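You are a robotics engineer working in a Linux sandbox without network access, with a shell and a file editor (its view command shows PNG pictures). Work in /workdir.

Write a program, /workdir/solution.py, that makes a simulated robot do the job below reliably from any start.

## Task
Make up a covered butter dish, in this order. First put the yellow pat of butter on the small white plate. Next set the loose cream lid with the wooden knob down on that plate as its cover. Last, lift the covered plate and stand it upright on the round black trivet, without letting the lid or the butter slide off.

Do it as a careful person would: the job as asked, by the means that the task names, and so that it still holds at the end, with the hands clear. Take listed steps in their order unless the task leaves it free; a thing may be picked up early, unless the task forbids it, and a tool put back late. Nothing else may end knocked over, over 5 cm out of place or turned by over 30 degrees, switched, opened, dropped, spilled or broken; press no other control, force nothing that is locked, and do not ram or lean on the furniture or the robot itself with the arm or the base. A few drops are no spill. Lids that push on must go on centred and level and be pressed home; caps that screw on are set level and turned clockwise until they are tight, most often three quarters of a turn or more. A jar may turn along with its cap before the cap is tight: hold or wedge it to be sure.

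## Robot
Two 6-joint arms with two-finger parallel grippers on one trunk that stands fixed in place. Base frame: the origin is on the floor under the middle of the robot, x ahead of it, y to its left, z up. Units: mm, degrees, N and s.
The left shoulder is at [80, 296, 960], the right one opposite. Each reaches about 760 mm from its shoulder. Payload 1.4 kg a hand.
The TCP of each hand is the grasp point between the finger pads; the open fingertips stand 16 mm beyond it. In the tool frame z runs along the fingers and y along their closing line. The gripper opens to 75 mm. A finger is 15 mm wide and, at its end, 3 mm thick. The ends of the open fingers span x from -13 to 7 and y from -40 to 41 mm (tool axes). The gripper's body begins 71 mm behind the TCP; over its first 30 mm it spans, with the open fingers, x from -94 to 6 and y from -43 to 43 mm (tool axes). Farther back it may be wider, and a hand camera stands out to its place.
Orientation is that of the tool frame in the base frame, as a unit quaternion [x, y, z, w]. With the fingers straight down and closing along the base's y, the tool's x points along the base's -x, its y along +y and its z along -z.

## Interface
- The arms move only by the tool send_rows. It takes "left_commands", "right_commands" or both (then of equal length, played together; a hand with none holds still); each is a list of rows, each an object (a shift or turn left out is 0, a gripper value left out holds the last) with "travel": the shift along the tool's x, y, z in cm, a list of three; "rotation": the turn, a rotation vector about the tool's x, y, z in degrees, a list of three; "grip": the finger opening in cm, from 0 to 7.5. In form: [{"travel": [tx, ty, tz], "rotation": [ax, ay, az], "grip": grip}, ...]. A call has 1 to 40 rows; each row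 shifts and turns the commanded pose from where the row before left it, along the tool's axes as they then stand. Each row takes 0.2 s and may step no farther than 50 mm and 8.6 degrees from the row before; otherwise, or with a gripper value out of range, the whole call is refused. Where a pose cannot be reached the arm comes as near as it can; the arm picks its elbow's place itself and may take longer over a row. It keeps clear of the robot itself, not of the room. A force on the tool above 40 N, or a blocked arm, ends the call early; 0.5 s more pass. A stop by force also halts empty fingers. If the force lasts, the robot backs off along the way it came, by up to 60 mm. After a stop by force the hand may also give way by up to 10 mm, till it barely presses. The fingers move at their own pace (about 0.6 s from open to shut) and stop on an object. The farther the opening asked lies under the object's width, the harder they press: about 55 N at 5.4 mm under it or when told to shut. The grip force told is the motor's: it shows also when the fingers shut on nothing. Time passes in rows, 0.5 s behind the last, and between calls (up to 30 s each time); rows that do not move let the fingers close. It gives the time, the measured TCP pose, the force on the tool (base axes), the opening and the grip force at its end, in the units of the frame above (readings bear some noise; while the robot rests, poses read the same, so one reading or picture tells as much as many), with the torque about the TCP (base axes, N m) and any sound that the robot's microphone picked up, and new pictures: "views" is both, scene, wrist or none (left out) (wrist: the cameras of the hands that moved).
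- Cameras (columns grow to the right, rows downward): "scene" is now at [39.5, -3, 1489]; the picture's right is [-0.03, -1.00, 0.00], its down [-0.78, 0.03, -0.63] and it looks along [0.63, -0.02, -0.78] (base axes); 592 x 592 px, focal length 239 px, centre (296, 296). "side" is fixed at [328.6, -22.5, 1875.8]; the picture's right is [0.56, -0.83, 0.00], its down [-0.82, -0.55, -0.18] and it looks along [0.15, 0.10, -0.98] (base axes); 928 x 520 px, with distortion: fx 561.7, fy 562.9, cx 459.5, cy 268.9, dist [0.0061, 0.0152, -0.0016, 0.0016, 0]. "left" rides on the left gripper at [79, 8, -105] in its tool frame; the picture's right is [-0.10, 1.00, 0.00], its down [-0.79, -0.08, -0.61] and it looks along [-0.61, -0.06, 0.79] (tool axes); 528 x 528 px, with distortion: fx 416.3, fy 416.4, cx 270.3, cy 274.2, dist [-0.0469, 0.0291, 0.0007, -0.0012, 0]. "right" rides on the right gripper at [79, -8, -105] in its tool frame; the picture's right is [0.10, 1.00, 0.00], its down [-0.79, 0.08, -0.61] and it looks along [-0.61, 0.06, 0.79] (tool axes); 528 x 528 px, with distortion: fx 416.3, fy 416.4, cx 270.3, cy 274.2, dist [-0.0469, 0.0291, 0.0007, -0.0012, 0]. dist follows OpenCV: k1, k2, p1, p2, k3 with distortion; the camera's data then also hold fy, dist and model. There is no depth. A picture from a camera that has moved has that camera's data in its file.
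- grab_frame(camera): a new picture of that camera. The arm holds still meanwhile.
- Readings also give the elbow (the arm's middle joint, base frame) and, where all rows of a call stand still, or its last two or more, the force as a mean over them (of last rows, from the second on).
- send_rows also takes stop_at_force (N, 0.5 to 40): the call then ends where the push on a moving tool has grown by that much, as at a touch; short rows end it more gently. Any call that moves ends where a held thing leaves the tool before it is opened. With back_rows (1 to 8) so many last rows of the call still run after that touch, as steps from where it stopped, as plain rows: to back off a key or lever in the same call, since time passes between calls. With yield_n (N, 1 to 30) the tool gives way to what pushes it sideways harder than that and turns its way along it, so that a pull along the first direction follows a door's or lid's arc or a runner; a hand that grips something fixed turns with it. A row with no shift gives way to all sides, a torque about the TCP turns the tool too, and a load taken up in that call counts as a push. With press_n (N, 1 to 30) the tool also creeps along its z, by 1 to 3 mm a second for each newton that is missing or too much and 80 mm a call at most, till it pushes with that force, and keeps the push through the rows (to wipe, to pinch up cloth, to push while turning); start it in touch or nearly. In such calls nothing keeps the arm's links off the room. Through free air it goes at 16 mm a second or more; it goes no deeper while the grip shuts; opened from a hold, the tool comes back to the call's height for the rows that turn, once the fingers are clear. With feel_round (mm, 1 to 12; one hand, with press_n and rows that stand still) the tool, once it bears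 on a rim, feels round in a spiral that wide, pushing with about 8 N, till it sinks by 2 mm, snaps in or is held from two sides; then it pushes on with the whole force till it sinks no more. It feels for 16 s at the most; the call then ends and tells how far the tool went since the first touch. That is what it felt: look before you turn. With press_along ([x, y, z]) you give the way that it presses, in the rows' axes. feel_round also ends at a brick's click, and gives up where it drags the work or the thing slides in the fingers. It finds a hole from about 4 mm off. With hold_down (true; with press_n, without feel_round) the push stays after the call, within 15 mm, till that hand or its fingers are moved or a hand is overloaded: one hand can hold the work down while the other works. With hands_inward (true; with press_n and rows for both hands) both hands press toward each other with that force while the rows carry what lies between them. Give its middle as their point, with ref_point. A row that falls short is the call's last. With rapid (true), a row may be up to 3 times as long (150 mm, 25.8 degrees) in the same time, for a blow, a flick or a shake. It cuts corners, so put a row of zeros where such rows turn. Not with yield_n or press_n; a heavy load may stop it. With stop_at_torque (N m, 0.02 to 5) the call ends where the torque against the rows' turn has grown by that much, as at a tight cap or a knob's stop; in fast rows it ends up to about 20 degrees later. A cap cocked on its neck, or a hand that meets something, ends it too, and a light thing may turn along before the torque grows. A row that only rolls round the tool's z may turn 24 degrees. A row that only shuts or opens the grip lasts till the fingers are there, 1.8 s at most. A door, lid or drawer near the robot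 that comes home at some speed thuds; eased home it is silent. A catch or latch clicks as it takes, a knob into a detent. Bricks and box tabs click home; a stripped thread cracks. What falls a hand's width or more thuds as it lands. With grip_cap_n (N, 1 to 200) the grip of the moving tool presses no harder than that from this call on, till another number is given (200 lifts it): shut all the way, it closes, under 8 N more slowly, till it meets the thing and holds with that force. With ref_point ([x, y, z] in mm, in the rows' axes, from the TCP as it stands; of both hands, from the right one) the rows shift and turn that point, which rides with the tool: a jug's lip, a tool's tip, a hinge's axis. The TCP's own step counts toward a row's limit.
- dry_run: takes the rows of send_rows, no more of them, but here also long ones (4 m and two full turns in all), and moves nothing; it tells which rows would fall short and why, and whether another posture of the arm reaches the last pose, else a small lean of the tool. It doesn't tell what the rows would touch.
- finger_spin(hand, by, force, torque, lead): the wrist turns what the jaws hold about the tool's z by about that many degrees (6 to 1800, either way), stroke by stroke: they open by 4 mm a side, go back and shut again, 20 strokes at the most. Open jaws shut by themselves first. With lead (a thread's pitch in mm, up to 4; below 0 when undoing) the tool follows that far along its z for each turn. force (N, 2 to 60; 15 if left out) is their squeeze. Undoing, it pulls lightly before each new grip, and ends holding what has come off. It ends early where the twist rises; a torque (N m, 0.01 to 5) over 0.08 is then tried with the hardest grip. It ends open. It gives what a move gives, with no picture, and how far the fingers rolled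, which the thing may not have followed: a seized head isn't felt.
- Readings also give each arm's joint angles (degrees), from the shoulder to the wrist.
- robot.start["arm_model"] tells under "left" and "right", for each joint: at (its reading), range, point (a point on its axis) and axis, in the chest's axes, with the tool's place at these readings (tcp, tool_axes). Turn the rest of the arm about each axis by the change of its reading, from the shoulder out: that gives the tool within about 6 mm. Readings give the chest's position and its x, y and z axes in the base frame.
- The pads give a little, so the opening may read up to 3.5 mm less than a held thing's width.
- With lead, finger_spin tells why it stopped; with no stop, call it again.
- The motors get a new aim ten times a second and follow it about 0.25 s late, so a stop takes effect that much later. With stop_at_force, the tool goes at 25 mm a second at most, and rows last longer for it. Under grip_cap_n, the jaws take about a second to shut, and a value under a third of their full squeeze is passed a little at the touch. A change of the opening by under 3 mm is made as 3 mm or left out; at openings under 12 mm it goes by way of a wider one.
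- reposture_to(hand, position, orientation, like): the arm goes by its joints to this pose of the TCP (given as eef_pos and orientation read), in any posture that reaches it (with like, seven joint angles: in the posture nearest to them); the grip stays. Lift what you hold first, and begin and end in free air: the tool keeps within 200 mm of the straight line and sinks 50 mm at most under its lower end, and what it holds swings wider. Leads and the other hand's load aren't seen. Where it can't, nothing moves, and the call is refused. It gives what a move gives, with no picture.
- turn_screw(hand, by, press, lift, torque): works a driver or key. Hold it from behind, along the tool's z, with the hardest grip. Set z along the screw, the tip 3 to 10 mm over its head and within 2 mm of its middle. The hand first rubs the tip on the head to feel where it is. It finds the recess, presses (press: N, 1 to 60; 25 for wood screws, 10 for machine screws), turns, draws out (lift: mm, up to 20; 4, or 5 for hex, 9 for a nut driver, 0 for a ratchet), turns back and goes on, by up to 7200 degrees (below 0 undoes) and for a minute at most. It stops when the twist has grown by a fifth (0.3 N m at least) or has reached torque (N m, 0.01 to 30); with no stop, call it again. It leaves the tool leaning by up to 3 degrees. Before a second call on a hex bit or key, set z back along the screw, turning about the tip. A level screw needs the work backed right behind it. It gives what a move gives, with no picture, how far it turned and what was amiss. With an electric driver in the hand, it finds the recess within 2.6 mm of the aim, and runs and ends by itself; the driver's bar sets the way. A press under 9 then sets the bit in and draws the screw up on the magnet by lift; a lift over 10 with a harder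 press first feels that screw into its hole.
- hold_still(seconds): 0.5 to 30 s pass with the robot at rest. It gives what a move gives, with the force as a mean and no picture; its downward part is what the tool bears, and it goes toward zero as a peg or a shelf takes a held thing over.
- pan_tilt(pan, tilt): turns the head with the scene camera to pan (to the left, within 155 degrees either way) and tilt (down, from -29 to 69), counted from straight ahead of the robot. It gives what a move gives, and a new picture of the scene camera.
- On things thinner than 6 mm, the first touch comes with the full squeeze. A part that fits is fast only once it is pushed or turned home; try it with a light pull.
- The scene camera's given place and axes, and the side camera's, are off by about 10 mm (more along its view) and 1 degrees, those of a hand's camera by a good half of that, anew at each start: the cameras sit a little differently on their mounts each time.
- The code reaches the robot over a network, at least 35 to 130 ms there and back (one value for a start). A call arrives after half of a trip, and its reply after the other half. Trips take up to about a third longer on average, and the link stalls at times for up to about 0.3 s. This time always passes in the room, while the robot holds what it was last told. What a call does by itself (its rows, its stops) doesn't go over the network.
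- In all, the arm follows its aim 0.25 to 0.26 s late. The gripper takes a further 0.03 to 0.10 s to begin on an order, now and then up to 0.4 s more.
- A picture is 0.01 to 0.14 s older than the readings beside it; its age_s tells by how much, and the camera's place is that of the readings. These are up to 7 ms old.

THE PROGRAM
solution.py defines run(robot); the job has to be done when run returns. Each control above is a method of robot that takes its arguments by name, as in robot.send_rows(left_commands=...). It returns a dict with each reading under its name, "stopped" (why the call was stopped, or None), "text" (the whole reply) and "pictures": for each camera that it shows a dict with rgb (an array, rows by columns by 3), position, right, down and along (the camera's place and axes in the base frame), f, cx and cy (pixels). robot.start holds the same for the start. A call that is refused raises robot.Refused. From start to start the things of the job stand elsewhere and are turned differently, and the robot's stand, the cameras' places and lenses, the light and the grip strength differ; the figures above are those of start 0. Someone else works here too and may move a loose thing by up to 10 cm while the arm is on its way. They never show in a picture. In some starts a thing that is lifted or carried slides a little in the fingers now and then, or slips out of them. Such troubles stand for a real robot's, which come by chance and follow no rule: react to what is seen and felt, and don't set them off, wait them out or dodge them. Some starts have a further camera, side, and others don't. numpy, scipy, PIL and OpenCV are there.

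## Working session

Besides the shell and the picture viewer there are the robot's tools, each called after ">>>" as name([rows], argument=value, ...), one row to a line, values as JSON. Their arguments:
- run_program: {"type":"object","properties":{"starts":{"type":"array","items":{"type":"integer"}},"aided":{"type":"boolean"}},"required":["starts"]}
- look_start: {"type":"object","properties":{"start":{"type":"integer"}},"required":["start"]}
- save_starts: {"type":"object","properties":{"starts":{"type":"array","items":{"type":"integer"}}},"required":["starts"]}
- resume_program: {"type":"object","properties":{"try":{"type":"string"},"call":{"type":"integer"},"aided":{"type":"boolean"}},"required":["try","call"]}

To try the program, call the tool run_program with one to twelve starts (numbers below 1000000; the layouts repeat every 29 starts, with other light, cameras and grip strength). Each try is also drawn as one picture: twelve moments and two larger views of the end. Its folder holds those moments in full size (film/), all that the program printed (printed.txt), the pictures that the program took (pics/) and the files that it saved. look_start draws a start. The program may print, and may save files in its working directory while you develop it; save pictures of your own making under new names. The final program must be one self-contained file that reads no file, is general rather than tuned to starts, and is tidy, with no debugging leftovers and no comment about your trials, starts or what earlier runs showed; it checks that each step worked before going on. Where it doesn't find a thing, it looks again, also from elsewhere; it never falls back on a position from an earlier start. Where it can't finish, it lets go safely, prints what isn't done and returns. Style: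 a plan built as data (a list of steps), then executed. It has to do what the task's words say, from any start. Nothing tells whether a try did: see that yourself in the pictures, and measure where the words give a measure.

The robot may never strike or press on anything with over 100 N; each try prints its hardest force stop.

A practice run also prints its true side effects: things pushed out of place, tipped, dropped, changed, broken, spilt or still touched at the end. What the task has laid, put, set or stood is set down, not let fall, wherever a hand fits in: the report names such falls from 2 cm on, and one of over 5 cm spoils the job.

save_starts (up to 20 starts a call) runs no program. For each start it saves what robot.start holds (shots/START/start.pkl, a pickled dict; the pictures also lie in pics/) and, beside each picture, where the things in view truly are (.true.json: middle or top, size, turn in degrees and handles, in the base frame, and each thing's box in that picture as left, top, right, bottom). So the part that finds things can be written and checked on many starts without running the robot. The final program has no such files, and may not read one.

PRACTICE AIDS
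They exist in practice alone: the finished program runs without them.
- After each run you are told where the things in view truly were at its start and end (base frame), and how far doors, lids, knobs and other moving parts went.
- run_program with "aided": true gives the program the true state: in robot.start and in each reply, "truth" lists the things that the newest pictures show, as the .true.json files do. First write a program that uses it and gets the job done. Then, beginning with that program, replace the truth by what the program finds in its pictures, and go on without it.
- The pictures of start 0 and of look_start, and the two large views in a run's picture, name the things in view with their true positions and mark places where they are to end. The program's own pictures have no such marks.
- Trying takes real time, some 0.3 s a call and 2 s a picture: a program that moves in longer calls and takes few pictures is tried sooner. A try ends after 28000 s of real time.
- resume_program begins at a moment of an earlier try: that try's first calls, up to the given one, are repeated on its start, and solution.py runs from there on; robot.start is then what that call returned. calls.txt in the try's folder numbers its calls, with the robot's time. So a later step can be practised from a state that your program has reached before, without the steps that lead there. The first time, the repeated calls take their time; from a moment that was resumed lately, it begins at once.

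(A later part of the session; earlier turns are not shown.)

```bash
cd /workdir/dev; cat src/e_plan.py src/f_job.py
```

```text
# ---------------------------------------------------------------- the plan

def pinch(point, R, pad=(-1, 0, 7)):
    """The tool pose that has a spot of the finger pads at a point."""
    return Pose(point - R @ pad, R)


# Each kind of grip yields costs, and tool poses about a level thing at the origin.
def grips_on_block(yaw, bearing, sign):
    for lean, face, skew in product((*range(15, 50, 5), 48, 51, 54), range(4), (0, -10, 10, -20, 20)):
        aside = wrap(yaw + 90 * face + skew - bearing)
        if abs(aside) < 50:
            yield (0.3 * abs(lean - 20) + 0.02 * skew ** 2 + 0.1 * abs(aside),
                   pinch(max(14, lean / 3) * UP, facing(bearing + aside, lean)))


def grips_on_knob(yaw, bearing, sign):
    for lean, skew in product(range(15, 60, 5), (0, -20, 20)):
        yield 0.3 * abs(lean - 20) + 0.2 * abs(skew), pinch(40 * UP, facing(bearing + skew, lean))


def grips_on_rim(yaw, bearing, sign):
    for lean, skew in product((58, 61), (0, -15, 15, -30, 30, -45, 45)):
        rim = 20.7 * UP - 78.7 * toward(bearing + skew)
        yield lean - 58 + 0.2 * abs(skew), pinch(rim, facing(bearing + skew, lean, -90 * sign), (-2, 0, 1))


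@dataclass(frozen=True)
class Step:
    """One thing to be taken, carried and set down."""
    words: str
    thing: str
    onto: str | None        # None: the spot on the counter
    within: float           # how near the support's middle the thing has to end
    grips: Callable
    stations: dict          # the fingers' opening at each distance from the grip on the way in
    held: tuple             # the range of the opening with the thing between the fingers
    squeeze: float          # N
    mass: float             # kg
    height: float           # of the thing over the counter while it is carried
    pace: float             # mm a row while it is carried
    stride: float           # mm from one look at it to the next
    droop: float            # how far it may tip while it is carried
    leeway: tuple           # how far it may be set down short (mm) and leaning (degrees)
    riders: tuple = ()      # what is carried along
    spot: tuple = ()

    def aside(self, spot):
        return replace(self, words=f'set the {self.thing} aside', onto=None, spot=tuple(spot))


PLAN = [
    Step('put the butter on the plate', 'butter', 'plate', within=15, grips=grips_on_block,
         stations={45: 70, 22: 70, 0: 70}, held=(30, 58), squeeze=3.5,
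         mass=0.03, height=34, pace=18, stride=130, droop=40, leeway=(5, 10)),
    Step('cover the plate with the lid', 'lid', 'plate', within=10, grips=grips_on_knob,
         stations={45: 46, 22: 46, 0: 46}, held=(6, 25), squeeze=35,
         mass=0.08, height=42, pace=15, stride=130, droop=25, leeway=(0, 4)),
    Step('stand the covered plate on the trivet', 'plate', 'trivet', within=30, grips=grips_on_rim,
         stations={45: 28, 24: 28, 11: 28, 0: 16}, held=(0.5, 9), squeeze=200,
         mass=0.4, height=31, pace=9, stride=55, droop=9, leeway=(22, 0), riders=('lid', 'butter')),
]
STEPS = {step.thing: step for step in PLAN}


# ---------------------------------------------------------------- carrying it out

# Balls that hold the hand, in the tool frame: x, y, z and radius.
BODY = np.array([[86, 0, -114, 17], [-16, 22, -88, 22], [-16, -22, -88, 22], [-44, 0, -150, 45]])
TIPS = np.array([[0, 38, 8, 8], [0, -38, 8, 8], [-8, 44, -30, 16], [-8, -44, -30, 16]])
LEAST_SCORE = {'trivet': 0.6, 'plate': 0.52, 'lid': 0.48, 'butter': 0.5}
ORDER = ['lid', 'plate', 'butter', 'trivet']    # in which they are looked for
OVER_BUTTER, OVER_PLATE = 100, 135              # a lid this near the plate's middle may lie over these
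SURVEYS = [(0, 48), (18, 52), (-18, 52)]        # the head's pan and tilt


@dataclass
class Cargo:
    """What a hand holds."""
    arm: Arm
    step: Step
    taken: Pose     # of the tool as the fingers shut
    seat: Pose      # of the thing in the tool frame then
    hold: Pose      # of the thing in the tool frame now
    riders: dict    # their poses in the thing's frame

    @property
    def origin(self):
        return self.taken.apply(self.seat.p)

    @property
    def pose(self):
        return self.arm.pose @ self.hold

    @property
    def gripped(self):
        return self.step.held[0] < self.arm.opening < self.step.held[1]

    @property
    def shape(self):
        """The thing's parts; a plate's include the lid on it."""
        cover = SHAPES['lid'] if 'lid' in self.riders else []
        return SHAPES[self.step.thing] + [part._replace(cloud=self.riders['lid'].apply(part.cloud)) for part in cover]

    def aloft(self, tool, level):
        """The tool pose raised or lowered until the thing's lowest point is at this level."""
        return tool.raised(level - (tool @ self.hold).apply(cloud(self.shape))[:, 2].min())

    def check(self, view):
        """See how the thing sits in the fingers: as before, unless another seat fits clearly better."""
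        pose, spin = self.pose, 12 if self.step.thing == 'butter' else 1
        fit = view.refine(self.shape, pose, pose, np.diag([1.5, 1.5, 1.5, 1, 1, spin / 4]) ** 2, (8, 6, 4, 3, 2))
        swing = 8 * swings(np.eye(3), self.arm.pose.p, pose.p)
        slide = np.r_[self.arm.pose.R * [4, 0, 4], np.zeros((3, 3))]
        spread = swing @ swing.T + slide @ slide.T + np.diag([1.5, 1.5, 1.5, 1, 1, spin]) ** 2
        slid = view.search(self.shape, [pose], spread, 12000, 10)[0]
        if slid.merit > fit.score + 0.07:
            fit = slid
        if fit.score > 0.36:
            self.hold = self.arm.pose.inverse() @ fit.pose
        if not self.gripped:
            raise Setback(f'the {self.step.thing} is not in the fingers')


class Job:
    """Carries out a plan: one hand works while the other hand's camera watches."""

    def __init__(self, robot):
        self.robot, self.chart = robot, Chart()
        self.head = Head(robot, self.chart)
        self.arms = [Arm(robot, self.chart, side) for side in SIDES]
        self.cargo = None
        self.overview = None    # the head camera's latest view
        self.homes = {}         # where each thing was first seen
        self.doubted = set()    # supports that were looked for anew because the hand cameras lost them
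        self.tries = Counter()  # of each arm since the last good grip
        self.covered = False    # whether the lid may be hiding the butter

    # Seeing

    def riders(self, name):
        """What stands on a thing, with its pose in that thing's frame."""
        return {other: self.chart.pose(name).inverse() @ self.chart.pose(other)
                for other, (support, within, _) in RESTS.items()
                if support == name == 'plate' and self.chart.gap(other, name) < within}

    def find(self, eye, view, name, places=None):
        """The fit of a thing where it is charted, or else near the given places; None if there is none."""
        near, view.pose = places is None, eye.camera
        seeds = [self.chart.pose(name)] if near else [self.chart.resting(name, np.array(place)) for place in places]
        spread = self.chart.spread(eye, name if near else None, seeds[len(seeds) // 2].p)
        wander, tipping = (3, 4 if name in self.chart.askew else 1) if near else (35, 2)
        spread += np.diag([wander, wander, 3 * tipping, tipping, tipping, 12 if name == 'butter' else 0.1]) ** 2
        if name == 'butter':
            seeds = [seed @ upright([0, 0, 0], yaw) for seed in seeds for yaw in range(0, 180, 30)]
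        sure = np.trace(spread[:3, :3]) < 15 ** 2
        least = LEAST_SCORE[name] - 0.1 * sure + 0.12 * (name not in self.homes)
        for fit in view.search(SHAPES[name], seeds, spread, *((4000, 6) if sure else (30000, 20))):
            if fit.score > least and (sure and fit.width > 80 or view.coloured_like(SHAPES[name], fit.pose)):
                return fit
        return None

    def sight(self, eye, view, name, moved=True, along=()):
        """Find a charted thing again. It may have been moved with what it bears; a lid then shows where to."""
        along = {*along, *self.riders(name)}
        if 'lid' in along:
            along.remove('lid')
            if 'lid' not in view.sought:
                self.sight(eye, view, 'lid', moved, {name, *along})
        before = self.chart[name].copy()
        around = before + list(product((-80, 0, 80), repeat=2))
        fit = self.find(eye, view, name) or moved and self.find(eye, view, name, around)
        if fit:
            self.chart.note(eye, name, fit)
            shift = self.chart[name] - before
            if norm(shift) > 12:
                for other in along:
                    self.chart.put(other, self.chart.pose(other).nudged(np.r_[shift, np.zeros(4)]), 4)
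        view.pose = eye.camera
        view.hide(self.chart.pose(name).apply(cloud(SHAPES[name])), 4)
        view.sought.add(name)
        return bool(fit)

    def watch(self, arm, name):
        if not self.sight(arm, arm.look(), name):
            raise Setback(f'the {name} is not where it was')

    def under_cover(self, name):
        """Whether a thing may be out of sight because another one stands over it."""
        if name == 'butter':
            return self.covered and self.chart.gap('lid', 'plate') < OVER_BUTTER
        return name == 'trivet' and self.chart.gap('plate', 'trivet') < 45

    def scan(self, eye, view, names):
        """Chart those of the things that a picture shows: near their last places, or at first anywhere."""
        bases = np.array([arm.kinematics.base[:2] for arm in self.arms])
        grid = [place for place in product(range(360, 880, 85), range(-595, 600, 85))
                if norm(bases - place).min() < 820]
        first, fits = eye.camera, {}
        for name in ORDER:
            known = name in self.homes
            places = self.chart[name] + list(product(range(-160, 161, 80), repeat=2)) if known else grid
            fit = fits[name] = self.find(eye, view, name, places) or known and self.find(eye, view, name)
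            if fit and (name != 'plate' or fits['lid'] and apart(fit.pose, fits['lid'].pose) < 45):
                view.hide(fit.pose.apply(cloud(SHAPES[name])), 1)
        found = [name for name in SHAPES if fits[name] and name in names]
        for name in found:
            self.chart.note(eye, name, fits[name]._replace(pose=eye.camera @ first.inverse() @ fits[name].pose))
            self.homes.setdefault(name, self.chart[name].copy())
        view.pose = eye.camera
        return found

    def peer(self, name):
        """Look for a thing with the hand cameras: where it was, or else all along the counter."""
        for place in [self.chart[name]] if name in self.homes else product([600], (100, -100, 380, -380)):
            point = np.array([*place, self.chart.counter])
            arm = self.nearer(point)
            arm.grip(75)
            arm.face(point, point)
            found = self.scan(arm, arm.look(), [name])
            arm.park()
            if found:
                return True
        return False

    def survey(self):
        """With the arms out of the way, find every thing anew."""
        for arm in self.arms:
            arm.park()
        missing = ORDER
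        for pan, tilt in SURVEYS:
            if not all(map(self.under_cover, missing)):
                self.overview = self.head.look(pan, tilt)
                found = self.scan(self.head, self.overview, missing)
                missing = [name for name in missing if name not in found]
        for name in missing:
            if not (self.under_cover(name) or self.peer(name)):
                raise Setback(f'cannot see the {name}')
        if 'butter' in missing and self.under_cover('butter'):
            self.chart.put('butter', self.chart.pose('plate'), 4)

    def nearer(self, point):
        return min(self.arms, key=lambda arm: norm(point - arm.kinematics.base))

    def other(self, arm):
        return self.arms[1 - self.arms.index(arm)]

    def post_watcher(self, eye, step):
        """Have the idle hand's camera face the place where the thing is to go, and get its bearings."""
        eye.grip(75)
        eye.face(self.site(step), self.chart.pose(step.thing).p)
        view = eye.look()
        for name in ('lid', 'plate', 'trivet'):
            self.sight(eye, view, name, moved=name == step.onto)

    def watch_cargo(self):
        """See how the thing sits in the fingers and where it is to go; tell whether that place was seen."""
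        cargo = self.cargo
        arm, step, eye = cargo.arm, cargo.step, self.other(cargo.arm)
        near = arm.look()
        cargo.check(near)
        if cargo.pose.tilt() > step.droop:
            cargo.hold = cargo.seat
            if norm(cargo.pose.p - self.site(step)) > step.within:
                raise Setback(f'the {step.thing} has tipped in the fingers')
        if not step.onto:
            return True
        far = eye.look()
        for *centre, radius in BODY:
            far.hide(arm.pose.apply(centre) + radius * unit(rounded_block((2, 2, 2), 1) - UP))
        for finger in fingers(arm.opening):
            far.hide(arm.pose.apply(finger), 1)
        if apart(cargo.pose, self.chart.pose(step.onto)) < 170:
            fit = far.search(cargo.shape, [cargo.pose], np.diag([7., 7, 7, 2, 2, 2]) ** 2)[0]
            if fit.score > 0.45:
                self.chart.note_held(eye, arm, cargo.pose, fit)
        for view, camera in ((far, eye.camera), (near, arm.camera)):
            view.pose = camera
            view.hide(cargo.pose.apply(cloud(cargo.shape)))
        return self.sight(eye, far, step.onto) or self.sight(arm, near, step.onto, moved=False)

    # Choosing poses

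    def site(self, step):
        """Where the thing's base is to come."""
        return self.chart.resting(step.thing, self.chart[step.onto] if step.onto else np.array(step.spot)).p

    def room(self, name, spots):
        """The least gap between a thing at each of these spots and the other things."""
        others = [other for other in SHAPES if other in self.chart and other not in (name, *self.riders(name))]
        return np.min([norm(spots - self.chart[other]) - EXTENTS[other][0] for other in others], 0) - EXTENTS[name][0]

    def free_spot(self, name, arms):
        """A bare spot among the things' first places, as near as can be to the given arms."""
        shares = np.array([s for s in product(range(7), repeat=len(self.homes)) if sum(s) == 6]) / 6
        spots = np.c_[shares @ list(self.homes.values()), np.full(len(shares), self.chart.counter)]
        radius, view = EXTENTS[name][0], self.overview
        disc = rings([(share * (radius + 10), 0) for share in (.3, .6, .8, 1)], 24)
        pixels = view.project(spots[:, None] + disc)
        colours, shown = view.sample(pixels), view.shows(pixels)
        odd = np.any(np.abs(colours - np.median(colours[shown], 0)) > [.45, .08, .06], -1) & shown
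        costs = 3000 * odd.mean(1) + np.max([norm((spots - arm.kinematics.base)[:, :2]) for arm in arms], 0)
        costs += 30 * np.maximum(30 - self.room(name, spots[:, :2]), 0)
        return spots[costs.argmin(), :2]

    def refuge(self):
        """The tool pose that sets the cargo down on the first free spot along the way back."""
        cargo = self.cargo
        spots = np.linspace(cargo.pose.p, cargo.origin, 15)[:, :2]
        for spot in spots[self.room(cargo.step.thing, spots) > 15]:
            tool = self.landing(cargo.arm, cargo.step.aside(spot), cargo.hold)[1]
            if tool is not None:
                return tool
        return cargo.taken

    def clearance(self, tool, step):
        """The least gap between the hand and the counter or a thing that the step does not touch."""
        gaps = [np.min(tool.apply(BODY[:, :3])[:, 2] - BODY[:, 3]) - self.chart.counter]
        for name in SHAPES:
            if name in self.chart and name not in (step.thing, *step.riders):
                touched = name == step.onto or self.chart.gap(name, step.onto) < 45
                balls = BODY if touched else np.r_[BODY, TIPS]
                x, y, z = (tool.apply(balls[:, :3]) - self.chart.pose(name).p).T
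                radius, height = EXTENTS[name]
                gaps.append(np.min(np.maximum(np.hypot(x, y) - radius, z - height) - balls[:, 3]))
        return min(gaps)

    def strain(self, arm, step, tool):
        """The cost of working at a pose; it is infinite where the arm cannot."""
        margin = min(map(arm.margin, (tool, tool.raised(step.height))))
        if margin < 3:
            return np.inf
        return 0.012 * max(40 - margin, 0) ** 2 + 0.1 * max(18 - self.clearance(tool, step), 0) ** 2

    def landing(self, arm, step, hold):
        """The cost and the tool pose for setting a held thing down."""
        point = self.site(step)
        bearing = arm.kinematics.bearing(point)
        out, best = toward(bearing), (np.inf, None)
        for share, skew in product((0, .5, 1), (0, -15, 15, -30, 30, -45, 45)):
            short, lean = share * np.array(step.leeway)
            R = turn(lean * np.cross(out, UP)) @ turn((bearing + skew - heading(hold.R[2])) * UP)
            tool, cost = Pose(point - short * out, R) @ hold.inverse(), 12 * share + 0.15 * abs(skew)
            if cost < best[0]:
                best = cheapest([best, (cost + self.strain(arm, step, tool), tool)])
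        return best

    def grasp(self, step, arms):
        """The arm and the tool pose that best serve both taking the thing and setting it down."""
        pose, best = self.chart.pose(step.thing), (np.inf, None, None)
        yaw = heading((pose.tipping().inverse() @ pose).R[:, 0])
        for arm in arms:
            for cost, grip in step.grips(yaw, arm.kinematics.bearing(pose.p), SIDES[arm.name]):
                tool = pose.tipping() @ grip
                cost += self.strain(arm, step, tool)
                cost += 0.1 * norm(tool.minus(arm.pose)[3:]) if len(arms) == 1 else 25 * self.tries[arm]
                if cost < best[0] and arm.margin(tool.backed(45)) > 0:
                    cost += self.landing(arm, step, tool.inverse() @ pose)[0]
                    best = cheapest([best, (cost, arm, tool)])
        if best[1] is None:
            raise Setback(f'no arm can reach far enough to {step.words}')
        return best[1:]

    # Handling

    def lookout(self, arm, tool):
        """A pose over and short of a grip, from which the hand camera sees the thing."""
        poses = [tool.backed(back).raised(up) for back, up in ((110, 15), (90, 25), (70, 35), (50, 45), (45, 20))]
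        return next((pose for pose in poses if arm.margin(pose) > 3), tool.backed(45))

    def approach(self, arm, step, tool):
        """Bring the open fingers round a thing by eye; false where it has been moved meanwhile."""
        first = self.chart.pose(step.thing)

        def goal():
            pose = self.chart.pose(step.thing)
            yaw = (heading(pose.R[:, 0]) - heading(first.R[:, 0]) + 45) % 90 - 45
            return Pose(pose.p, turn(yaw * UP) @ first.R) @ first.inverse() @ tool

        for back, opening in step.stations.items():
            far = back == max(step.stations)
            if abs(opening - arm.opening) > 3:
                arm.grip(opening)
            arm.settle(goal().backed(back + 7), 5, 25 if far else 8, tries=1 if far else 2)
            arm.settle(goal().backed(back), 5 if far else 2, 12 if far else 5, tries=4)
            self.watch(arm, step.thing)
            if norm(goal().backed(back).p - arm.pose.p) > (18 if back > 20 else 7):
                return False
        arm.settle(goal(), 2.5, 5, tries=3)
        return norm(goal().p - arm.pose.p) < 5

    def take(self, step):
        """Grip the step's thing, and check by the opening that it is between the fingers."""
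        arm, tool = self.grasp(step, self.arms)
        self.tries[arm] += 1
        if step.onto:
            self.post_watcher(self.other(arm), step)
        arm.grip(max(40, *step.stations.values()))
        for _ in range(4):
            arm.move(self.lookout(arm, tool))
            before = self.chart.pose(step.thing)
            self.watch(arm, step.thing)
            tool = self.grasp(step, [arm])[1]
            if apart(before, self.chart.pose(step.thing)) < 30:
                if self.approach(arm, step, tool):
                    break
                arm.move(arm.pose.backed(30), 12)
                tool = self.grasp(step, [arm])[1]
        else:
            raise Setback(f'cannot bring the fingers round the {step.thing}')
        seat = arm.pose.inverse() @ self.chart.pose(step.thing)
        self.cargo = Cargo(arm, step, arm.pose, seat, seat, self.riders(step.thing))
        for name in (step.thing, *self.cargo.riders):
            self.chart.forget(name)
        arm.grip(0, step.squeeze)
        if not self.cargo.gripped:
            raise Setback(f'the fingers missed the {step.thing}')
        arm.load = step.mass, self.cargo.hold.p
        self.tries.clear()

    def level(self, goal):
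        """The lowest level at which the cargo and the hand pass clear of everything on the way to a goal."""
        cargo = self.cargo
        arm, step = cargo.arm, cargo.step
        way = [arm.between(arm.pose, goal, share) for share in np.linspace(0, 1, 12)]
        levels = max(self.chart.counter + step.height, cargo.origin[2] + 15) + np.arange(0, 32, 8)
        for level in levels:
            tools = [cargo.aloft(tool, level) for tool in way]
            if all(self.clearance(tool, step) > 14 and arm.margin(tool) > 0 for tool in tools):
                return level
        return levels[0]

    def carry(self):
        """Bring the cargo over its place by eye, and set it down."""
        cargo = self.cargo
        arm, step = cargo.arm, cargo.step

        def landing():
            tool = self.landing(arm, step, cargo.hold)[1]
            if tool is None:
                raise Setback(f'the place for the {step.thing} is out of reach')
            return tool

        level = self.level(landing())
        for _ in range(16):
            arm.settle(cargo.aloft(arm.pose, level), 5, step.pace / 2, tries=3)
            seen = self.watch_cargo()
            goal = cargo.aloft(landing(), level)
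            left = apart(goal, arm.pose)
            if left < 8:
                break
            arm.move(cargo.aloft(arm.between(arm.pose, goal, 1 / np.ceil(left / step.stride)), level), step.pace)
        if not seen and step.onto not in self.doubted:
            self.doubted.add(step.onto)
            raise Setback(f'the {step.onto} is not where it was')
        arm.settle(landing().raised(11), 2.5, 6)
        self.watch_cargo()
        if apart(landing(), arm.pose) > 15:
            raise Setback(f'the {step.onto} has been moved')
        arm.set_down(landing())

    def release(self):
        """Open the fingers, draw them off and see where the thing stands."""
        cargo = self.cargo
        arm, step, pose, tool = cargo.arm, cargo.step, cargo.pose, cargo.arm.pose
        arm.load = arm.EMPTY
        arm.grip(min(arm.opening + 16, step.stations[0]))
        self.cargo = None
        self.chart.put(step.thing, pose, 5)
        for name, seat in cargo.riders.items():
            self.chart.put(name, pose @ seat, 5)
        arm.settle(tool, 3, 8, tries=3)
        arm.move(tool.backed(35), 8)
        arm.move(self.lookout(arm, tool), 20)
        view = arm.look()
        for name in filter(None, (step.thing, step.onto)):
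            self.sight(arm, view, name, moved=False)

    def recover(self):
        """After a setback: put down what is still held, and let go."""
        cargo = self.cargo
        if not cargo:
            return
        arm, pace, cargo.hold = cargo.arm, cargo.step.pace, cargo.seat
        try:
            arm.send([{}] * 6)
            if cargo.gripped:
                tool = self.refuge()
                if apart(arm.pose, tool) > 10:
                    level = self.level(tool)
                    arm.settle(cargo.aloft(arm.pose, level), 4, pace / 2, tries=2)
                    arm.move(cargo.aloft(tool, level), pace)
                arm.set_down(tool)
        finally:
            self.release()

    # The course of the job

    def undone(self, plan):
        """The steps still to do. Once a step is done, those before it are not redone for a few millimetres."""
        left, grace = [], 0
        for step in reversed(plan):
            if self.chart.gap(step.thing, step.onto) < step.within + grace and step.thing not in self.chart.askew:
                grace = 6
            else:
                left.insert(0, step)
        return left

    def detours(self, names, arms):
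        """Steps that set one of the things aside, near the given arms."""
        spots = [(name, self.free_spot(name, arms)) for name in names]
        return [STEPS[name].aside(spot) for name, spot in spots if norm(spot - self.chart[name]) > 40]

    def prepare(self, step):
        """The step itself, or what has to come first: clearing the plate, or bringing a thing within reach."""
        gap = self.chart.gap('lid', 'plate')
        if step.thing == 'butter' and gap < OVER_PLATE or step.thing == 'lid' and 20 < gap < OVER_BUTTER:
            arm = self.nearer(self.chart.pose('lid').p)
            options = self.detours(['lid'], [arm]) + self.detours(['lid'], [self.other(arm)])
        else:
            options = [step] + self.detours([step.thing, 'plate'], self.arms)
        for option in options:
            try:
                self.grasp(option, self.arms)
                return option
            except Setback:
                continue
        raise Setback(f'no arm can reach far enough to {step.words}')

    def execute(self, plan, rounds=14):
        """Look, do the first step that is not yet done, and look again."""
        left = plan
        for spare_rounds in reversed(range(rounds)):
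            try:
                self.recover()
                self.survey()
                left = self.undone(plan)
                if not left or spare_rounds < 2:
                    break
                step = self.prepare(left[0])
                self.take(step)
                self.covered = self.covered or step is STEPS['lid']
                self.carry()
                self.release()
            except (Setback, self.robot.Refused) as setback:
                print('Setback:', setback)
        print('Not done: ' + '; '.join(step.words for step in left) if left else 'The covered dish is on the trivet.')


def run(robot):
    Job(robot).execute(PLAN)
```

```bash
cd /workdir/dev; cat src/z_debug.py; cat brief.sh show.py lib.py; ls /workdir/runs | tail -20; ls /workdir/runs/020_start6
```

```text
# ---- development harness
import builtins, pickle, time, traceback
_OUT = open('out.txt', 'w')
_LOG = []
_T = {}
np.set_printoptions(precision=1, suppress=True, linewidth=200)
def _p(*a): builtins.print(*a, file=_OUT, flush=True)
def _truth(name):
    try:
        if name == 'butter': return np.array(_T['butter pat']['centre']) - [0, 0, 11]
        if name == 'trivet':
            t = _T['trivet']; return np.array(t['top']) - [0, 0, 18] if 'top' in t else np.array(t['centre']) - [0, 0, 9]
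        t = _T['side plate' if name == 'plate' else name]
        return np.array(t['centre']) - [0, 0, 10 if name == 'plate' else 22]
    except KeyError: return None
class _Robot:
    def __init__(s, r): s._r, s.start, s.Refused, s.n, s.pic = r, r.start, r.Refused, 0, None
    def __getattr__(s, k):
        def f(**kw):
            rep = getattr(s._r, k)(**kw); s.n += 1
            d = {a: b for a, b in dict(rep).items() if a != 'text'}
            _LOG.append(('call', s.n, k, kw, d))
            if rep.get('truth') and rep.get('pictures'):
                _T.clear(); _T.update({x['name']: x for x in rep['truth']})
            odd = [(a, b) for a, b in d.items() if 'reach' in a or 'sound' in a or (a == 'stopped' and b)]
            if odd: _p(s.n, '   !!', odd)
            s.last = rep if 'left_eef_pos' in rep else getattr(s, 'last', None)
            return rep
        return f
def _wrap(cls, name):
    def deco(fn):
        orig = getattr(cls, name)
        setattr(cls, name, lambda self, *a, **k: fn(orig, self, *a, **k))
    return deco
@_wrap(Arm, 'move')
def _(orig, self, goal, *a, **k):
    d = goal.p - self.pose.p
    try: orig(self, goal, *a, **k)
    finally:
        r = _R.last; h = self.name; Z = turn(-self.kinematics.bearing(goal.p) * UP); e = self.pose.minus(goal)
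        _p(_R.n, ' move', h[0], goal.p.round().astype(int), 'by', (Z @ d).round().astype(int), 'err', Z @ e[:3], f'{norm(e[3:]):.1f}', 'F', Z @ r[h + '_ft_force'], 'w', self.opening, f'm{self.margin(goal):.0f}')
@_wrap(Arm, 'grip')
def _(orig, self, *a, **k):
    orig(self, *a, **k); _p(_R.n, ' grip', a, self.opening, _R.last[self.name + '_gripper_force'], 't', _R.last['time_s'])
def _name(shape): return [n for n in SHAPES if SHAPES[n][0] is shape[0]][0]
@_wrap(View, 'search')
def _(orig, self, shape, seeds, spread, *a, **k):
    fits = orig(self, shape, seeds, spread, *a, **k); name = _name(shape)
    _LOG.append(('search', _R.n, name, tuple(self.pose), [(tuple(f.pose), f.score) for f in fits[:3]], np.packbits(self.hidden), [tuple(x) for x in seeds], spread, [p.cloud for p in shape]))
    t = _truth(name); f = fits[0]
    _p(_R.n, '   fit', name, len(seeds), f'{f.score:.2f}', '' if self.coloured_like(shape, f.pose) else 'COLOUR ' + ' '.join(str((100 * np.r_[self.tint(p, f.pose)]).round().astype(int)) for p in shape), f.pose.p, f'tilt {f.pose.tilt():.1f}', '' if t is None else f'-true {f.pose.p - t}')
    return fits
@_wrap(Chart, 'note')
def _(orig, self, eye, name, fit):
    before = self.pose(name).p if name in self else None
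    orig(self, eye, name, fit); t = _truth(name)
    _p(_R.n, '   note', name, f'{fit.score:.2f}', self.pose(name).p, 'ASKEW' if name in self.askew else '', '' if before is None else f'inn {fit.pose.p - before} {fit.pose.tilt():.1f}', '' if t is None else f'-true {self.pose(name).p - t}', 'err', self[eye.name])
@_wrap(Chart, 'note_held')
def _(orig, self, eye, arm, expected, fit):
    a = arm.pose.p; orig(self, eye, arm, expected, fit)
    _p(_R.n, '   held', f'{fit.score:.2f}', 'inn', fit.pose.p - expected.p, 'shift', arm.pose.p - a)
for _n in ('take', 'carry', 'release', 'survey'):
    def _mk(n):
        @_wrap(Job, n)
        def _(orig, self, *a, **k):
            _p(_R.n, '==', n, [getattr(x, 'words', '') for x in a]); return orig(self, *a, **k)
    _mk(_n)
@_wrap(Job, 'grasp')
def _(orig, self, step, arms, *a, **k):
    t = time.process_time(); out = orig(self, step, arms, *a, **k); arm, tool = out[:2]
    _p(_R.n, '  grasp', arm.name, tool.p, f'lean {180 - tool.tilt():.0f} skew {wrap(heading(tool.R[:, 2]) - arm.kinematics.bearing(tool.p)):.0f} m{arm.margin(tool):.0f} clear {self.clearance(tool, step):.0f} cpu {time.process_time() - t:.1f}')
    return out
@_wrap(Job, 'watch_cargo')
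def _(orig, self, *a, **k):
    out = orig(self, *a, **k); c = self.cargo; t = _truth(c.step.thing); tt = _T.get({'plate': 'side plate'}.get(c.step.thing, c.step.thing), {}).get('tilt')
    _p(_R.n, '   hold', c.hold.p, 'up', c.hold.R[:, 2] * 57.3, 'at', c.pose.p, f'tilt {c.pose.tilt():.1f} ({tt})', '' if t is None else f'-true {c.pose.p - t}', out)
    return out
_DROPS = {}
_DROPS = {(770,17):('lid',119),(756,-30):('lid',95),(811,105):('lid',70),(770,-135):('lid',48),(699,155):('lid',28),(738,-18):('butter',75),(745,-78):('butter',55),(675,-111):('plate',105)} #DROPS
@_wrap(Job, 'carry')
def _(orig, self):
    key = [tuple(int(x) for x in (t.get('top') or t['centre'])[:2]) for t in self.robot.start.get('truth') or [] if t['name'] == 'trivet']
    c = self.cargo; thing, dist = _DROPS.get(key[0] if key else None, (None, 0))
    if thing != c.step.thing or not c.step.onto: return orig(self)
    arm = c.arm
    def move(goal, *a, **k):
        far = lambda tool: norm(((tool @ c.hold).p - self.site(c.step))[:2])
        if far(goal) > dist: return Arm.move(arm, goal, *a, **k)
        del _DROPS[key[0]]
        Arm.move(arm, next(p for p in (arm.between(arm.pose, goal, s) for s in np.linspace(0, 1, 50)) if far(p) <= dist), *a, **k)
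        arm.grip(min(arm.opening + 24, 75)); raise Setback('HARNESS let go')
    arm.move = move
    try: orig(self)
    finally: del arm.move
_run = run
def print(*a): _p('PRINT', *a); builtins.print(*a)
def run(robot):
    global _R
    _R = _Robot(robot)
    try: _run(_R)
    except Exception: _p(traceback.format_exc()); builtins.print('EXC', traceback.format_exc().splitlines()[-1])
    finally: pickle.dump({'start': robot.start, 'log': _LOG}, open('log.pkl', 'wb'))
#!/bin/bash
# usage: brief.sh run pattern
sed 's/  */ /g; s/\[ /[/g; s/ \]/]/g; s/ err \[[^]]*\]$//' /workdir/runs/$1/out.txt | grep -E "$2" | cut -c1-${3:-170}
from lib import *
from mont import mont
def load(run):
    L=pickle.load(open(glob.glob(f'/workdir/runs/{run}/log.pkl')[0],'rb'))
    return L['start'],{e[1]:e for e in L['log'] if e[0]=='call'},[e for e in L['log'] if e[0]=='search']
def frame(calls,searches,n,overlay=True,s=1):
    pic=list(calls[n][4]['pictures'].values())[0]; im=pic['rgb']
    for e in searches:
        if e[1] in (n,n+1) and pic_of(calls,e)[0]==n and overlay:
            v=View(pic,Pose(*e[3])); pose,sc=e[4][0]
            im=draw(v,im,[(shape_of(e),Pose(*pose),(0,200,0) if sc>0.38 else (0,0,255))])[...,::-1]
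    im=im[...,::-1].copy()
    if calls[n][2]=='pan_tilt': im=cv2.resize(im[150:400,170:420],(528,528),interpolation=cv2.INTER_CUBIC)
    cv2.putText(im,str(n)+' '+' '.join(f'{e[2][0]}{e[4][0][1]:.2f}' for e in searches if e[1] in (n,n+1) and pic_of(calls,e)[0]==n),(4,18),0,.6,(0,255,255),2)
    return im
if __name__=='__main__':
    ims=[]
    for a in sys.argv[3:]:
        if '_' in a: st,calls,searches=load(a); continue
        if not calls[int(a.rstrip('r'))][4]['pictures']: print('no picture at',a); continue
        ims.append(frame(calls,searches,int(a.rstrip('r')),not a.endswith('r')))
    mont(ims,'/workdir/pics/m.png',int(sys.argv[1]),int(sys.argv[2]))
import glob,pickle,time,json,os,sys
SRC=''.join(open(f).read() for f in sorted(glob.glob('/workdir/dev/src/[a-y]_*.py')))
exec(SRC)
np.set_printoptions(precision=2,suppress=True,linewidth=170)
def readpose(r,h): return Pose(np.array(r[h+'_eef_pos'],float),Rotation.from_quat(r[h+'_orientation']).as_matrix())
def true_pose(T,name):
    try:
        if name=='butter':
            b=T['butter pat']; k=np.array(b['corners']); e=[k[1]-k[0]+k[2]-k[3],k[2]-k[1]+k[3]-k[0]]
            return upright(np.array(b['centre'])-[0,0,11],heading(max(e,key=lambda x:norm(x[:2]))))
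        if name=='trivet':
            t=T['trivet']; return upright(np.array(t['top'])-[0,0,18] if 'top' in t else np.array(t['centre'])-[0,0,9])
        t=T['side plate' if name=='plate' else name]
        return upright(np.array(t['centre'])-[0,0,10 if name=='plate' else 22])
    except KeyError: return None
def shape_of(e):
    parts=SHAPES[e[2]]+SHAPES['lid']
    return [p._replace(cloud=c) for p,c in zip(parts,e[8])] if len(e)>8 else SHAPES[e[2]]
def draw(v,rgb,items,s=1):
    im=cv2.resize(rgb[...,::-1].copy(),None,fx=s,fy=s,interpolation=cv2.INTER_CUBIC)
    for name,pose,col in items:
        for part,pts,_ in v.outlines(name,pose):
            for p in v.project(pose.apply(pts)):
                if np.abs(p).max()<3000: cv2.circle(im,tuple(((p+.5)*s-.5).round().astype(int)),1,col,-1)
    return im
def shots():
    for d in sorted(glob.glob('/workdir/shots/*'),key=lambda d:int(d.split('/')[-1])):
        st=pickle.load(open(d+'/start.pkl','rb')); T={}
        for f in glob.glob(d+'/pics/*.true.json'):
            j=json.load(open(f)); j=j if isinstance(j,list) else [v for v in j.values() if isinstance(v,list)][0]
            T.update({x['name']:x for x in j})
        yield d.split('/')[-1],st,T
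def pic_of(calls,e):
    """The picture that a logged search was made in."""
    for n in (e[1],e[1]-1):
        for pic in calls[n][4]['pictures'].values():
            if norm(np.array(pic['position'])-e[3][0])<70: return n,pic
def view_of(calls,e):
    n,pic=pic_of(calls,e); v=View(pic,Pose(*e[3])); v.hidden=np.unpackbits(e[5])[:v.hidden.size].reshape(v.hidden.shape)
    return n,v
toy_0
toy_1
toy_10
toy_11
toy_12
toy_13
toy_14
toy_15
toy_16
toy_17
toy_18
toy_19
toy_2
toy_3
toy_4
toy_5
toy_6
toy_7
toy_8
toy_9
calls.txt
film
film.png
log.pkl
out.txt
pics
printed.txt
solution.py
```

```bash
cd /workdir/dev; ./brief.sh 020_start6 '==|fit|note|!!|PRINT|DROP' 200 | head -150
```

```text
0 == survey []
5 fit lid 96 0.89 [465.6 274.1 918.5] tilt 1.6 -true [3.6 4.1 8.5]
5 fit plate 96 0.91 [435.4 29.8 923.6] tilt 0.5 -true [-4.6 1.8 13.6]
5 fit butter 576 0.84 [466.7 -154. 904.8] tilt 0.1 -true [5.7 -3. -5.2]
5 fit trivet 96 0.91 [725.1 -18.3 925.5] tilt 0.5 -true [-12.9 -0.3 15.5]
5 note trivet 0.91 [731. -20.8 913.1] -true [-7. -2.8 3.1]
5 note plate 0.91 [438.8 26.5 913.7] -true [-1.2 -1.5 3.7]
5 note lid 0.89 [462.2 269.7 912.8] -true [0.2 -0.3 2.8]
5 note butter 0.84 [455.6 -152.8 912.6] -true [-5.4 -1.8 2.6]
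5 == take ['put the butter on the plate']
8 fit lid 1 0.55 [462.5 267.2 910.] tilt 0.4 -true [0.5 -2.8 -0.]
8 note lid 0.55 [463.3 269. 911.7] inn [-0.1 -2.7 -2.6] 0.4 -true [1.3 -1. 1.7]
8 fit plate 1 0.85 [439.8 26.2 911.4] tilt 1.1 -true [-0.2 -1.8 1.4]
8 note plate 0.85 [437.5 27.7 910.2] inn [2. -0.2 -0.3] 1.1 -true [-2.5 -0.3 0.2]
8 fit trivet 1 0.81 [730.2 -19.2 909.3] tilt 0.1 -true [-7.8 -1.2 -0.7]
8 note trivet 0.81 [729.4 -21.6 910.4] inn [1.6 1.6 -0.8] 0.1 -true [-8.6 -3.6 0.4]
11 fit butter 6 0.80 [454.2 -153.3 904.5] tilt 1.2 -true [-6.8 -2.3 -5.5]
11 note butter 0.80 [456.9 -153. 910.] inn [-2.1 0.1 -5.9] 1.2 -true [-4.1 -2. 0.]
14 fit butter 6 0.75 [459.9 -152.9 910.7] tilt 0.8 -true [-1.1 -1.9 0.7]
14 note butter 0.75 [460.6 -151.1 909.5] inn [3. 0.1 0.7] 0.8 -true [-0.4 -0.1 -0.5]
17 fit butter 6 0.75 [461.2 -151. 910.1] tilt 0.5 -true [0.2 -0. 0.1]
17 note butter 0.75 [462. -150.3 909.7] inn [0.6 0.1 0.6] 0.5 -true [1. 0.7 -0.3]
20 fit butter 6 0.74 [462. -150.9 910.5] tilt 0.8 -true [1. 0.1 0.5]
20 note butter 0.74 [463.4 -149.7 910.1] inn [-0. -0.6 0.8] 0.8 -true [2.4 1.3 0.1]
21 == carry []
23 fit butter 1 0.81 [463.4 -148.2 942.5] tilt 0.5 -true [2.4 1.8 0.5]
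24 fit plate 1 0.86 [441.9 29.4 909.7] tilt 0.7 -true [1.9 1.4 -0.3]
24 note plate 0.86 [441.6 30.3 909.9] inn [-0.1 -0.6 -0.4] 0.7 -true [1.6 2.3 -0.1]
26 fit butter 1 0.79 [461.9 -59.5 944.8] tilt 1.2 -true [1.9 1.5 0.8]
27 fit butter 1 0.82 [461.6 -61.2 943.] tilt 0.5 -true [1.6 -0.2 -1.]
27 fit plate 1 0.86 [442.8 30.5 909.5] tilt 0.6 -true [2.8 2.5 -0.5]
27 note plate 0.86 [442.3 31.2 909.5] inn [0.5 -0.5 -0.2] 0.6 -true [2.3 3.2 -0.5]
PRINT Setback: HARNESS let go
30 == release []
34 fit butter 6 0.37 [459.7 -20.8 915.8] tilt 0.9 -true [8.7 -0.8 -5.2]
34 fit plate 1 0.91 [439.3 27.8 910.8] tilt 0.8 -true [-0.7 -0.2 0.8]
34 note plate 0.91 [442.4 30.5 908.] inn [-3.1 -3.4 1.2] 0.8 -true [2.4 2.5 -2.]
34 == survey []
37 fit lid 25 0.88 [468.7 274.8 904.8] tilt 0.9 -true [6.7 4.8 -5.2]
37 fit plate 25 0.84 [444.4 32.3 905.9] tilt 1.1 -true [4.4 4.3 -4.1]
37 fit butter 150 0.75 [457.3 -17.9 915.4] tilt 0.3 -true [6.3 2.1 -5.6]
37 fit trivet 25 0.91 [732.7 -13.6 909.8] tilt 0.4 -true [-5.3 4.4 -0.2]
37 note trivet 0.91 [735.1 -13.4 908.1] inn [-2.3 -0.4 1.8] 0.4 -true [-2.9 4.6 -1.9]
37 note plate 0.84 [443. 31.6 907.7] inn [2.1 2. -2.3] 1.0 -true [3. 3.6 -2.3]
37 note lid 0.88 [466.3 273.1 907.6] inn [2.1 1.7 -3.5] 1.0 -true [4.3 3.1 -2.4]
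37 note butter 0.75 [461.1 -25.9 915.3] inn [-2.8 23.8 8.] 0.4 -true [10.1 -5.9 -5.7]
37 == take ['put the butter on the plate']
40 fit lid 1 0.30 [469.6 265.4 911.8] tilt 0.3 -true [7.6 -4.6 1.8]
40 fit plate 1 0.82 [444.4 24.4 913.] tilt 0.4 -true [4.4 -3.6 3.]
40 note plate 0.82 [441.5 25.6 909.6] inn [2.4 -0.2 3.7] 0.4 -true [1.5 -2.4 -0.4]
40 fit trivet 1 0.79 [733.6 -22.7 908.6] tilt 0.3 -true [-4.4 -4.7 -1.4]
40 note trivet 0.79 [732.9 -23.1 909.8] inn [0.7 0.6 -1.] 0.3 -true [-5.1 -5.1 -0.2]
43 fit butter 6 0.42 [458.4 -23.1 915.1] tilt 0.1 -true [7.4 -3.1 -5.9]
43 note butter 0.42 [459. -24.6 915.9] inn [-1.7 2. -0.8] 0.1 -true [8. -4.6 -5.1]
46 fit butter 6 0.25 [454.7 -21.8 915.5] tilt 0.2 -true [3.7 -1.8 -5.5]
46 fit butter 54 0.34 [457. -13.9 909.5] tilt 0.4 -true [6. 6.1 -11.5]
PRINT Setback: the butter is not where it was
46 == survey []
50 fit lid 25 0.88 [469. 268.1 907.1] tilt 1.0 -true [7. -1.9 -2.9]
50 fit plate 25 0.83 [441.8 25.7 908.3] tilt 1.0 -true [1.8 -2.3 -1.7]
50 fit butter 150 0.75 [454.3 -24.7 917.5] tilt 0.4 -true [3.3 -4.7 -3.5]
50 fit trivet 25 0.91 [729.8 -23.7 912.] tilt 0.4 -true [-8.2 -5.7 2.]
50 note trivet 0.91 [732.4 -23.6 909.9] inn [-2.6 -0.1 2.1] 0.4 -true [-5.6 -5.6 -0.1]
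50 note plate 0.83 [440.7 25.4 909.9] inn [0.9 0.9 -1.7] 1.0 -true [0.7 -2.6 -0.1]
50 note lid 0.88 [466.6 266.8 909.8] inn [2.1 1.3 -3.] 1.0 -true [4.6 -3.2 -0.2]
50 note butter 0.75 [457.1 -24.6 915.8] inn [-4.9 -0.1 2.] 0.4 -true [6.1 -4.6 -5.2]
50 == take ['put the butter on the plate']
53 fit lid 1 0.86 [452.2 271.4 895.7] tilt 0.6 -true [-9.8 1.4 -14.3]
53 note lid 0.86 [467.1 269.8 908.9] inn [-14.9 4.4 -14.1] 0.6 -true [5.1 -0.2 -1.1]
53 fit plate 1 0.86 [446.1 28. 909.6] tilt 0.7 -true [6.1 -0. -0.4]
53 note plate 0.86 [444.7 28. 909.3] inn [2.1 -0. 0.7] 0.7 -true [4.7 -0. -0.7]
53 fit trivet 1 0.83 [737.3 -19. 910.2] tilt 0.2 -true [-0.7 -1. 0.2]
53 note trivet 0.83 [737. -18.6 909.2] inn [0.9 -1. 0.9] 0.2 -true [-1. -0.6 -0.8]
56 fit butter 6 0.58 [452. -21.2 924.3] tilt 1.1 -true [1. -1.2 3.3]
56 note butter 0.58 [459.2 -21.7 915.1] inn [-8.2 0.9 9.2] 1.1 -true [8.2 -1.7 -5.9]
59 fit butter 6 0.44 [459.9 -23.5 912.7] tilt 0.4 -true [8.9 -3.5 -8.3]
59 note butter 0.44 [459.3 -21.9 915.] inn [0.7 -1.8 -2.5] 0.4 -true [8.3 -1.9 -6.]
63 fit butter 6 0.39 [459. -21. 915.6] tilt 0.2 -true [8. -1. -5.4]
63 fit butter 54 0.42 [456.3 -16.2 918.7] tilt 2.2 -true [5.3 3.8 -2.3]
PRINT Setback: the butter is not where it was
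63 == survey []
67 fit lid 25 0.88 [470.8 271. 906.9] tilt 0.9 -true [8.8 1. -3.1]
67 fit plate 25 0.86 [445.2 28.7 907.9] tilt 1.0 -true [5.2 0.7 -2.1]
67 fit butter 150 0.75 [458.8 -21.8 916.5] tilt 0.4 -true [7.8 -1.8 -4.5]
67 fit trivet 25 0.91 [734.1 -19.6 911.5] tilt 0.2 -true [-3.9 -1.6 1.5]
67 note trivet 0.91 [737.3 -19.9 909.] inn [-3.3 0.4 2.5] 0.2 -true [-0.7 -1.9 -1.]
67 note plate 0.86 [444.8 28.2 909.2] inn [-0. 0.6 -1.2] 1.0 -true [4.8 0.2 -0.8]
67 note lid 0.88 [468.4 269.7 909.3] inn [3.4 0.9 -2.3] 0.9 -true [6.4 -0.3 -0.7]
67 note butter 0.75 [459.5 -22.2 915.3] inn [-0.7 -0. 2.] 0.4 -true [8.5 -2.2 -5.7]
67 == take ['put the butter on the plate']
70 fit lid 1 0.19 [470.5 270.7 912.3] tilt 0.3 -true [8.5 0.7 2.3]
70 fit plate 1 0.81 [446.3 29.1 909.6] tilt 0.3 -true [6.3 1.1 -0.4]
70 note plate 0.81 [444.5 28.1 909.5] inn [1.9 1.1 0.2] 0.3 -true [4.5 0.1 -0.5]
70 fit trivet 1 0.79 [735.9 -21.9 908.7] tilt 0.3 -true [-2.1 -3.9 -1.3]
70 note trivet 0.79 [736.6 -20.5 909.8] inn [-1. -2. -0.8] 0.3 -true [-1.4 -2.5 -0.2]
73 fit butter 6 0.30 [459.3 -17.5 923.2] tilt 0.7 -true [8.3 2.5 2.2]
73 fit butter 54 0.41 [466.9 -17.5 921.4] tilt 0.8 -true [15.9 2.5 0.4]
PRINT Setback: the butter is not where it was
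73 == survey []
76 fit lid 25 0.88 [470.5 270.6 907.6] tilt 0.9 -true [8.5 0.6 -2.4]
76 fit plate 25 0.85 [444.9 28.3 908.8] tilt 1.0 -true [4.9 0.3 -1.2]
76 fit butter 150 0.74 [459. -21.9 917.] tilt 0.4 -true [8. -1.9 -4.]
76 fit trivet 25 0.91 [733.8 -20. 912.3] tilt 0.2 -true [-4.2 -2. 2.3]
76 note trivet 0.91 [736.6 -20.3 909.9] inn [-2.7 0.4 2.5] 0.2 -true [-1.4 -2.3 -0.1]
76 note plate 0.85 [444.6 28.2 910.] inn [-0.2 -0. -1.2] 0.9 -true [4.6 0.2 -0.]
76 note lid 0.88 [468.6 269.5 910.] inn [2.4 1.1 -2.5] 0.9 -true [6.6 -0.5 -0.]
76 note butter 0.74 [459.6 -22. 916.] inn [-0.4 0.2 1.3] 0.4 -true [8.6 -2. -5.]
76 == take ['put the butter on the plate']
79 fit lid 1 0.85 [468.7 269.1 910.5] tilt 0.4 -true [6.7 -0.9 0.5]
79 note lid 0.85 [468.6 269.4 910.] inn [0.2 -0.4 0.5] 0.4 -true [6.6 -0.6 -0.]
79 fit plate 1 0.88 [446.4 27.8 909.7] tilt 0.7 -true [6.4 -0.2 -0.3]
79 note plate 0.88 [445.3 27.7 910.] inn [1.9 -0.3 -0.2] 0.7 -true [5.3 -0.3 -0.]
79 fit trivet 1 0.85 [737.3 -21.5 910.6] tilt 0.2 -true [-0.7 -3.5 0.6]
79 note trivet 0.85 [737.4 -20.7 910.] inn [0.5 -1.4 0.6] 0.2 -true [-0.6 -2.7 -0.]
82 fit butter 6 0.60 [456.2 -18.7 920.8] tilt 0.8 -true [5.2 1.3 -0.2]
82 note butter 0.60 [458.9 -21.5 916.] inn [-3.6 3.5 4.8] 0.8 -true [7.9 -1.5 -5.]
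85 fit butter 6 0.45 [459.5 -22.7 913.2] tilt 0.5 -true [8.5 -2.7 -7.8]
85 note butter 0.45 [459.3 -21.8 915.9] inn [0.6 -1.2 -2.8] 0.5 -true [8.3 -1.8 -5.1]
90 fit butter 6 0.41 [459.3 -20.9 916.3] tilt 0.3 -true [8.3 -0.9 -4.7]
90 note butter 0.41 [459.1 -21.3 916.] inn [0. 0.9 0.4] 0.3 -true [8.1 -1.3 -5.]
93 fit butter 6 0.39 [457.6 -21.5 912.5] tilt 0.1 -true [6.6 -1.5 -8.5]
93 fit butter 54 0.46 [455.2 -14.3 919.] tilt 1.3 -true [4.2 5.7 -2.]
PRINT Setback: the butter is not where it was
93 == survey []
97 fit lid 25 0.88 [470.2 270.5 907.7] tilt 0.9 -true [8.2 0.5 -2.3]
97 fit plate 25 0.85 [444.8 28.3 909.1] tilt 0.8 -true [4.8 0.3 -0.9]
97 fit butter 150 0.74 [458.5 -22. 917.4] tilt 0.4 -true [7.5 -2. -3.6]
97 fit trivet 25 0.91 [733.7 -20.1 912.6] tilt 0.2 -true [-4.3 -2.1 2.6]
97 note trivet 0.91 [737.1 -20.5 910.] inn [-3.5 0.6 2.6] 0.2 -true [-0.9 -2.5 -0.]
97 note plate 0.85 [444.7 27.9 910.] inn [-0.1 0.3 -0.9] 0.8 -true [4.7 -0.1 0.]
97 note lid 0.88 [468.1 269.3 910.1] inn [3. 0.8 -2.3] 0.9 -true [6.1 -0.7 0.1]
97 note butter 0.74 [459.3 -22.1 916.2] inn [-0.8 -0.9 1.7] 0.3 -true [8.3 -2.1 -4.8]
97 == take ['put the butter on the plate']
100 fit lid 1 0.25 [470.7 269.8 914.] tilt 0.4 -true [8.7 -0.2 4.]
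100 fit plate 1 0.81 [446.4 27.5 911.5] tilt 0.2 -true [6.4 -0.5 1.5]
100 note plate 0.81 [444.5 27.8 910.5] inn [2. -0.4 1.3] 0.2 -true [4.5 -0.2 0.5]
100 fit trivet 1 0.78 [735.9 -22.1 909.3] tilt 0.3 -true [-2.1 -4.1 -0.7]
100 note trivet 0.78 [736.4 -21. 910.7] inn [-1. -1.6 -1.2] 0.3 -true [-1.6 -3. 0.7]
103 fit butter 6 0.39 [463.8 -17.5 925.] tilt 0.6 -true [12.8 2.5 4.]
103 fit butter 54 0.42 [465.4 -17.2 923.8] tilt 1.0 -true [14.4 2.8 2.8]
PRINT Setback: the butter is not where it was
103 == survey []
106 fit lid 25 0.88 [470.2 270.3 908.4] tilt 0.9 -true [8.2 0.3 -1.6]
106 fit plate 25 0.85 [444.4 28. 910.2] tilt 0.9 -true [4.4 0. 0.2]
106 fit butter 150 0.75 [458.6 -22.3 918.] tilt 0.4 -true [7.6 -2.3 -3.]
106 fit trivet 25 0.91 [733.6 -20.5 913.4] tilt 0.2 -true [-4.4 -2.5 3.4]
106 note trivet 0.91 [736.5 -20.8 910.8] inn [-2.8 0.5 2.6] 0.2 -true [-1.5 -2.8 0.8]
106 note plate 0.85 [444.5 27.8 910.9] inn [-0.7 0.1 -0.6] 0.9 -true [4.5 -0.2 0.9]
106 note lid 0.88 [468.3 269.1 910.9] inn [2.4 1.1 -2.6] 0.9 -true [6.3 -0.9 0.9]
106 note butter 0.75 [459.3 -22.3 916.9] inn [-0.6 -0.2 1.3] 0.4 -true [8.3 -2.3 -4.1]
```

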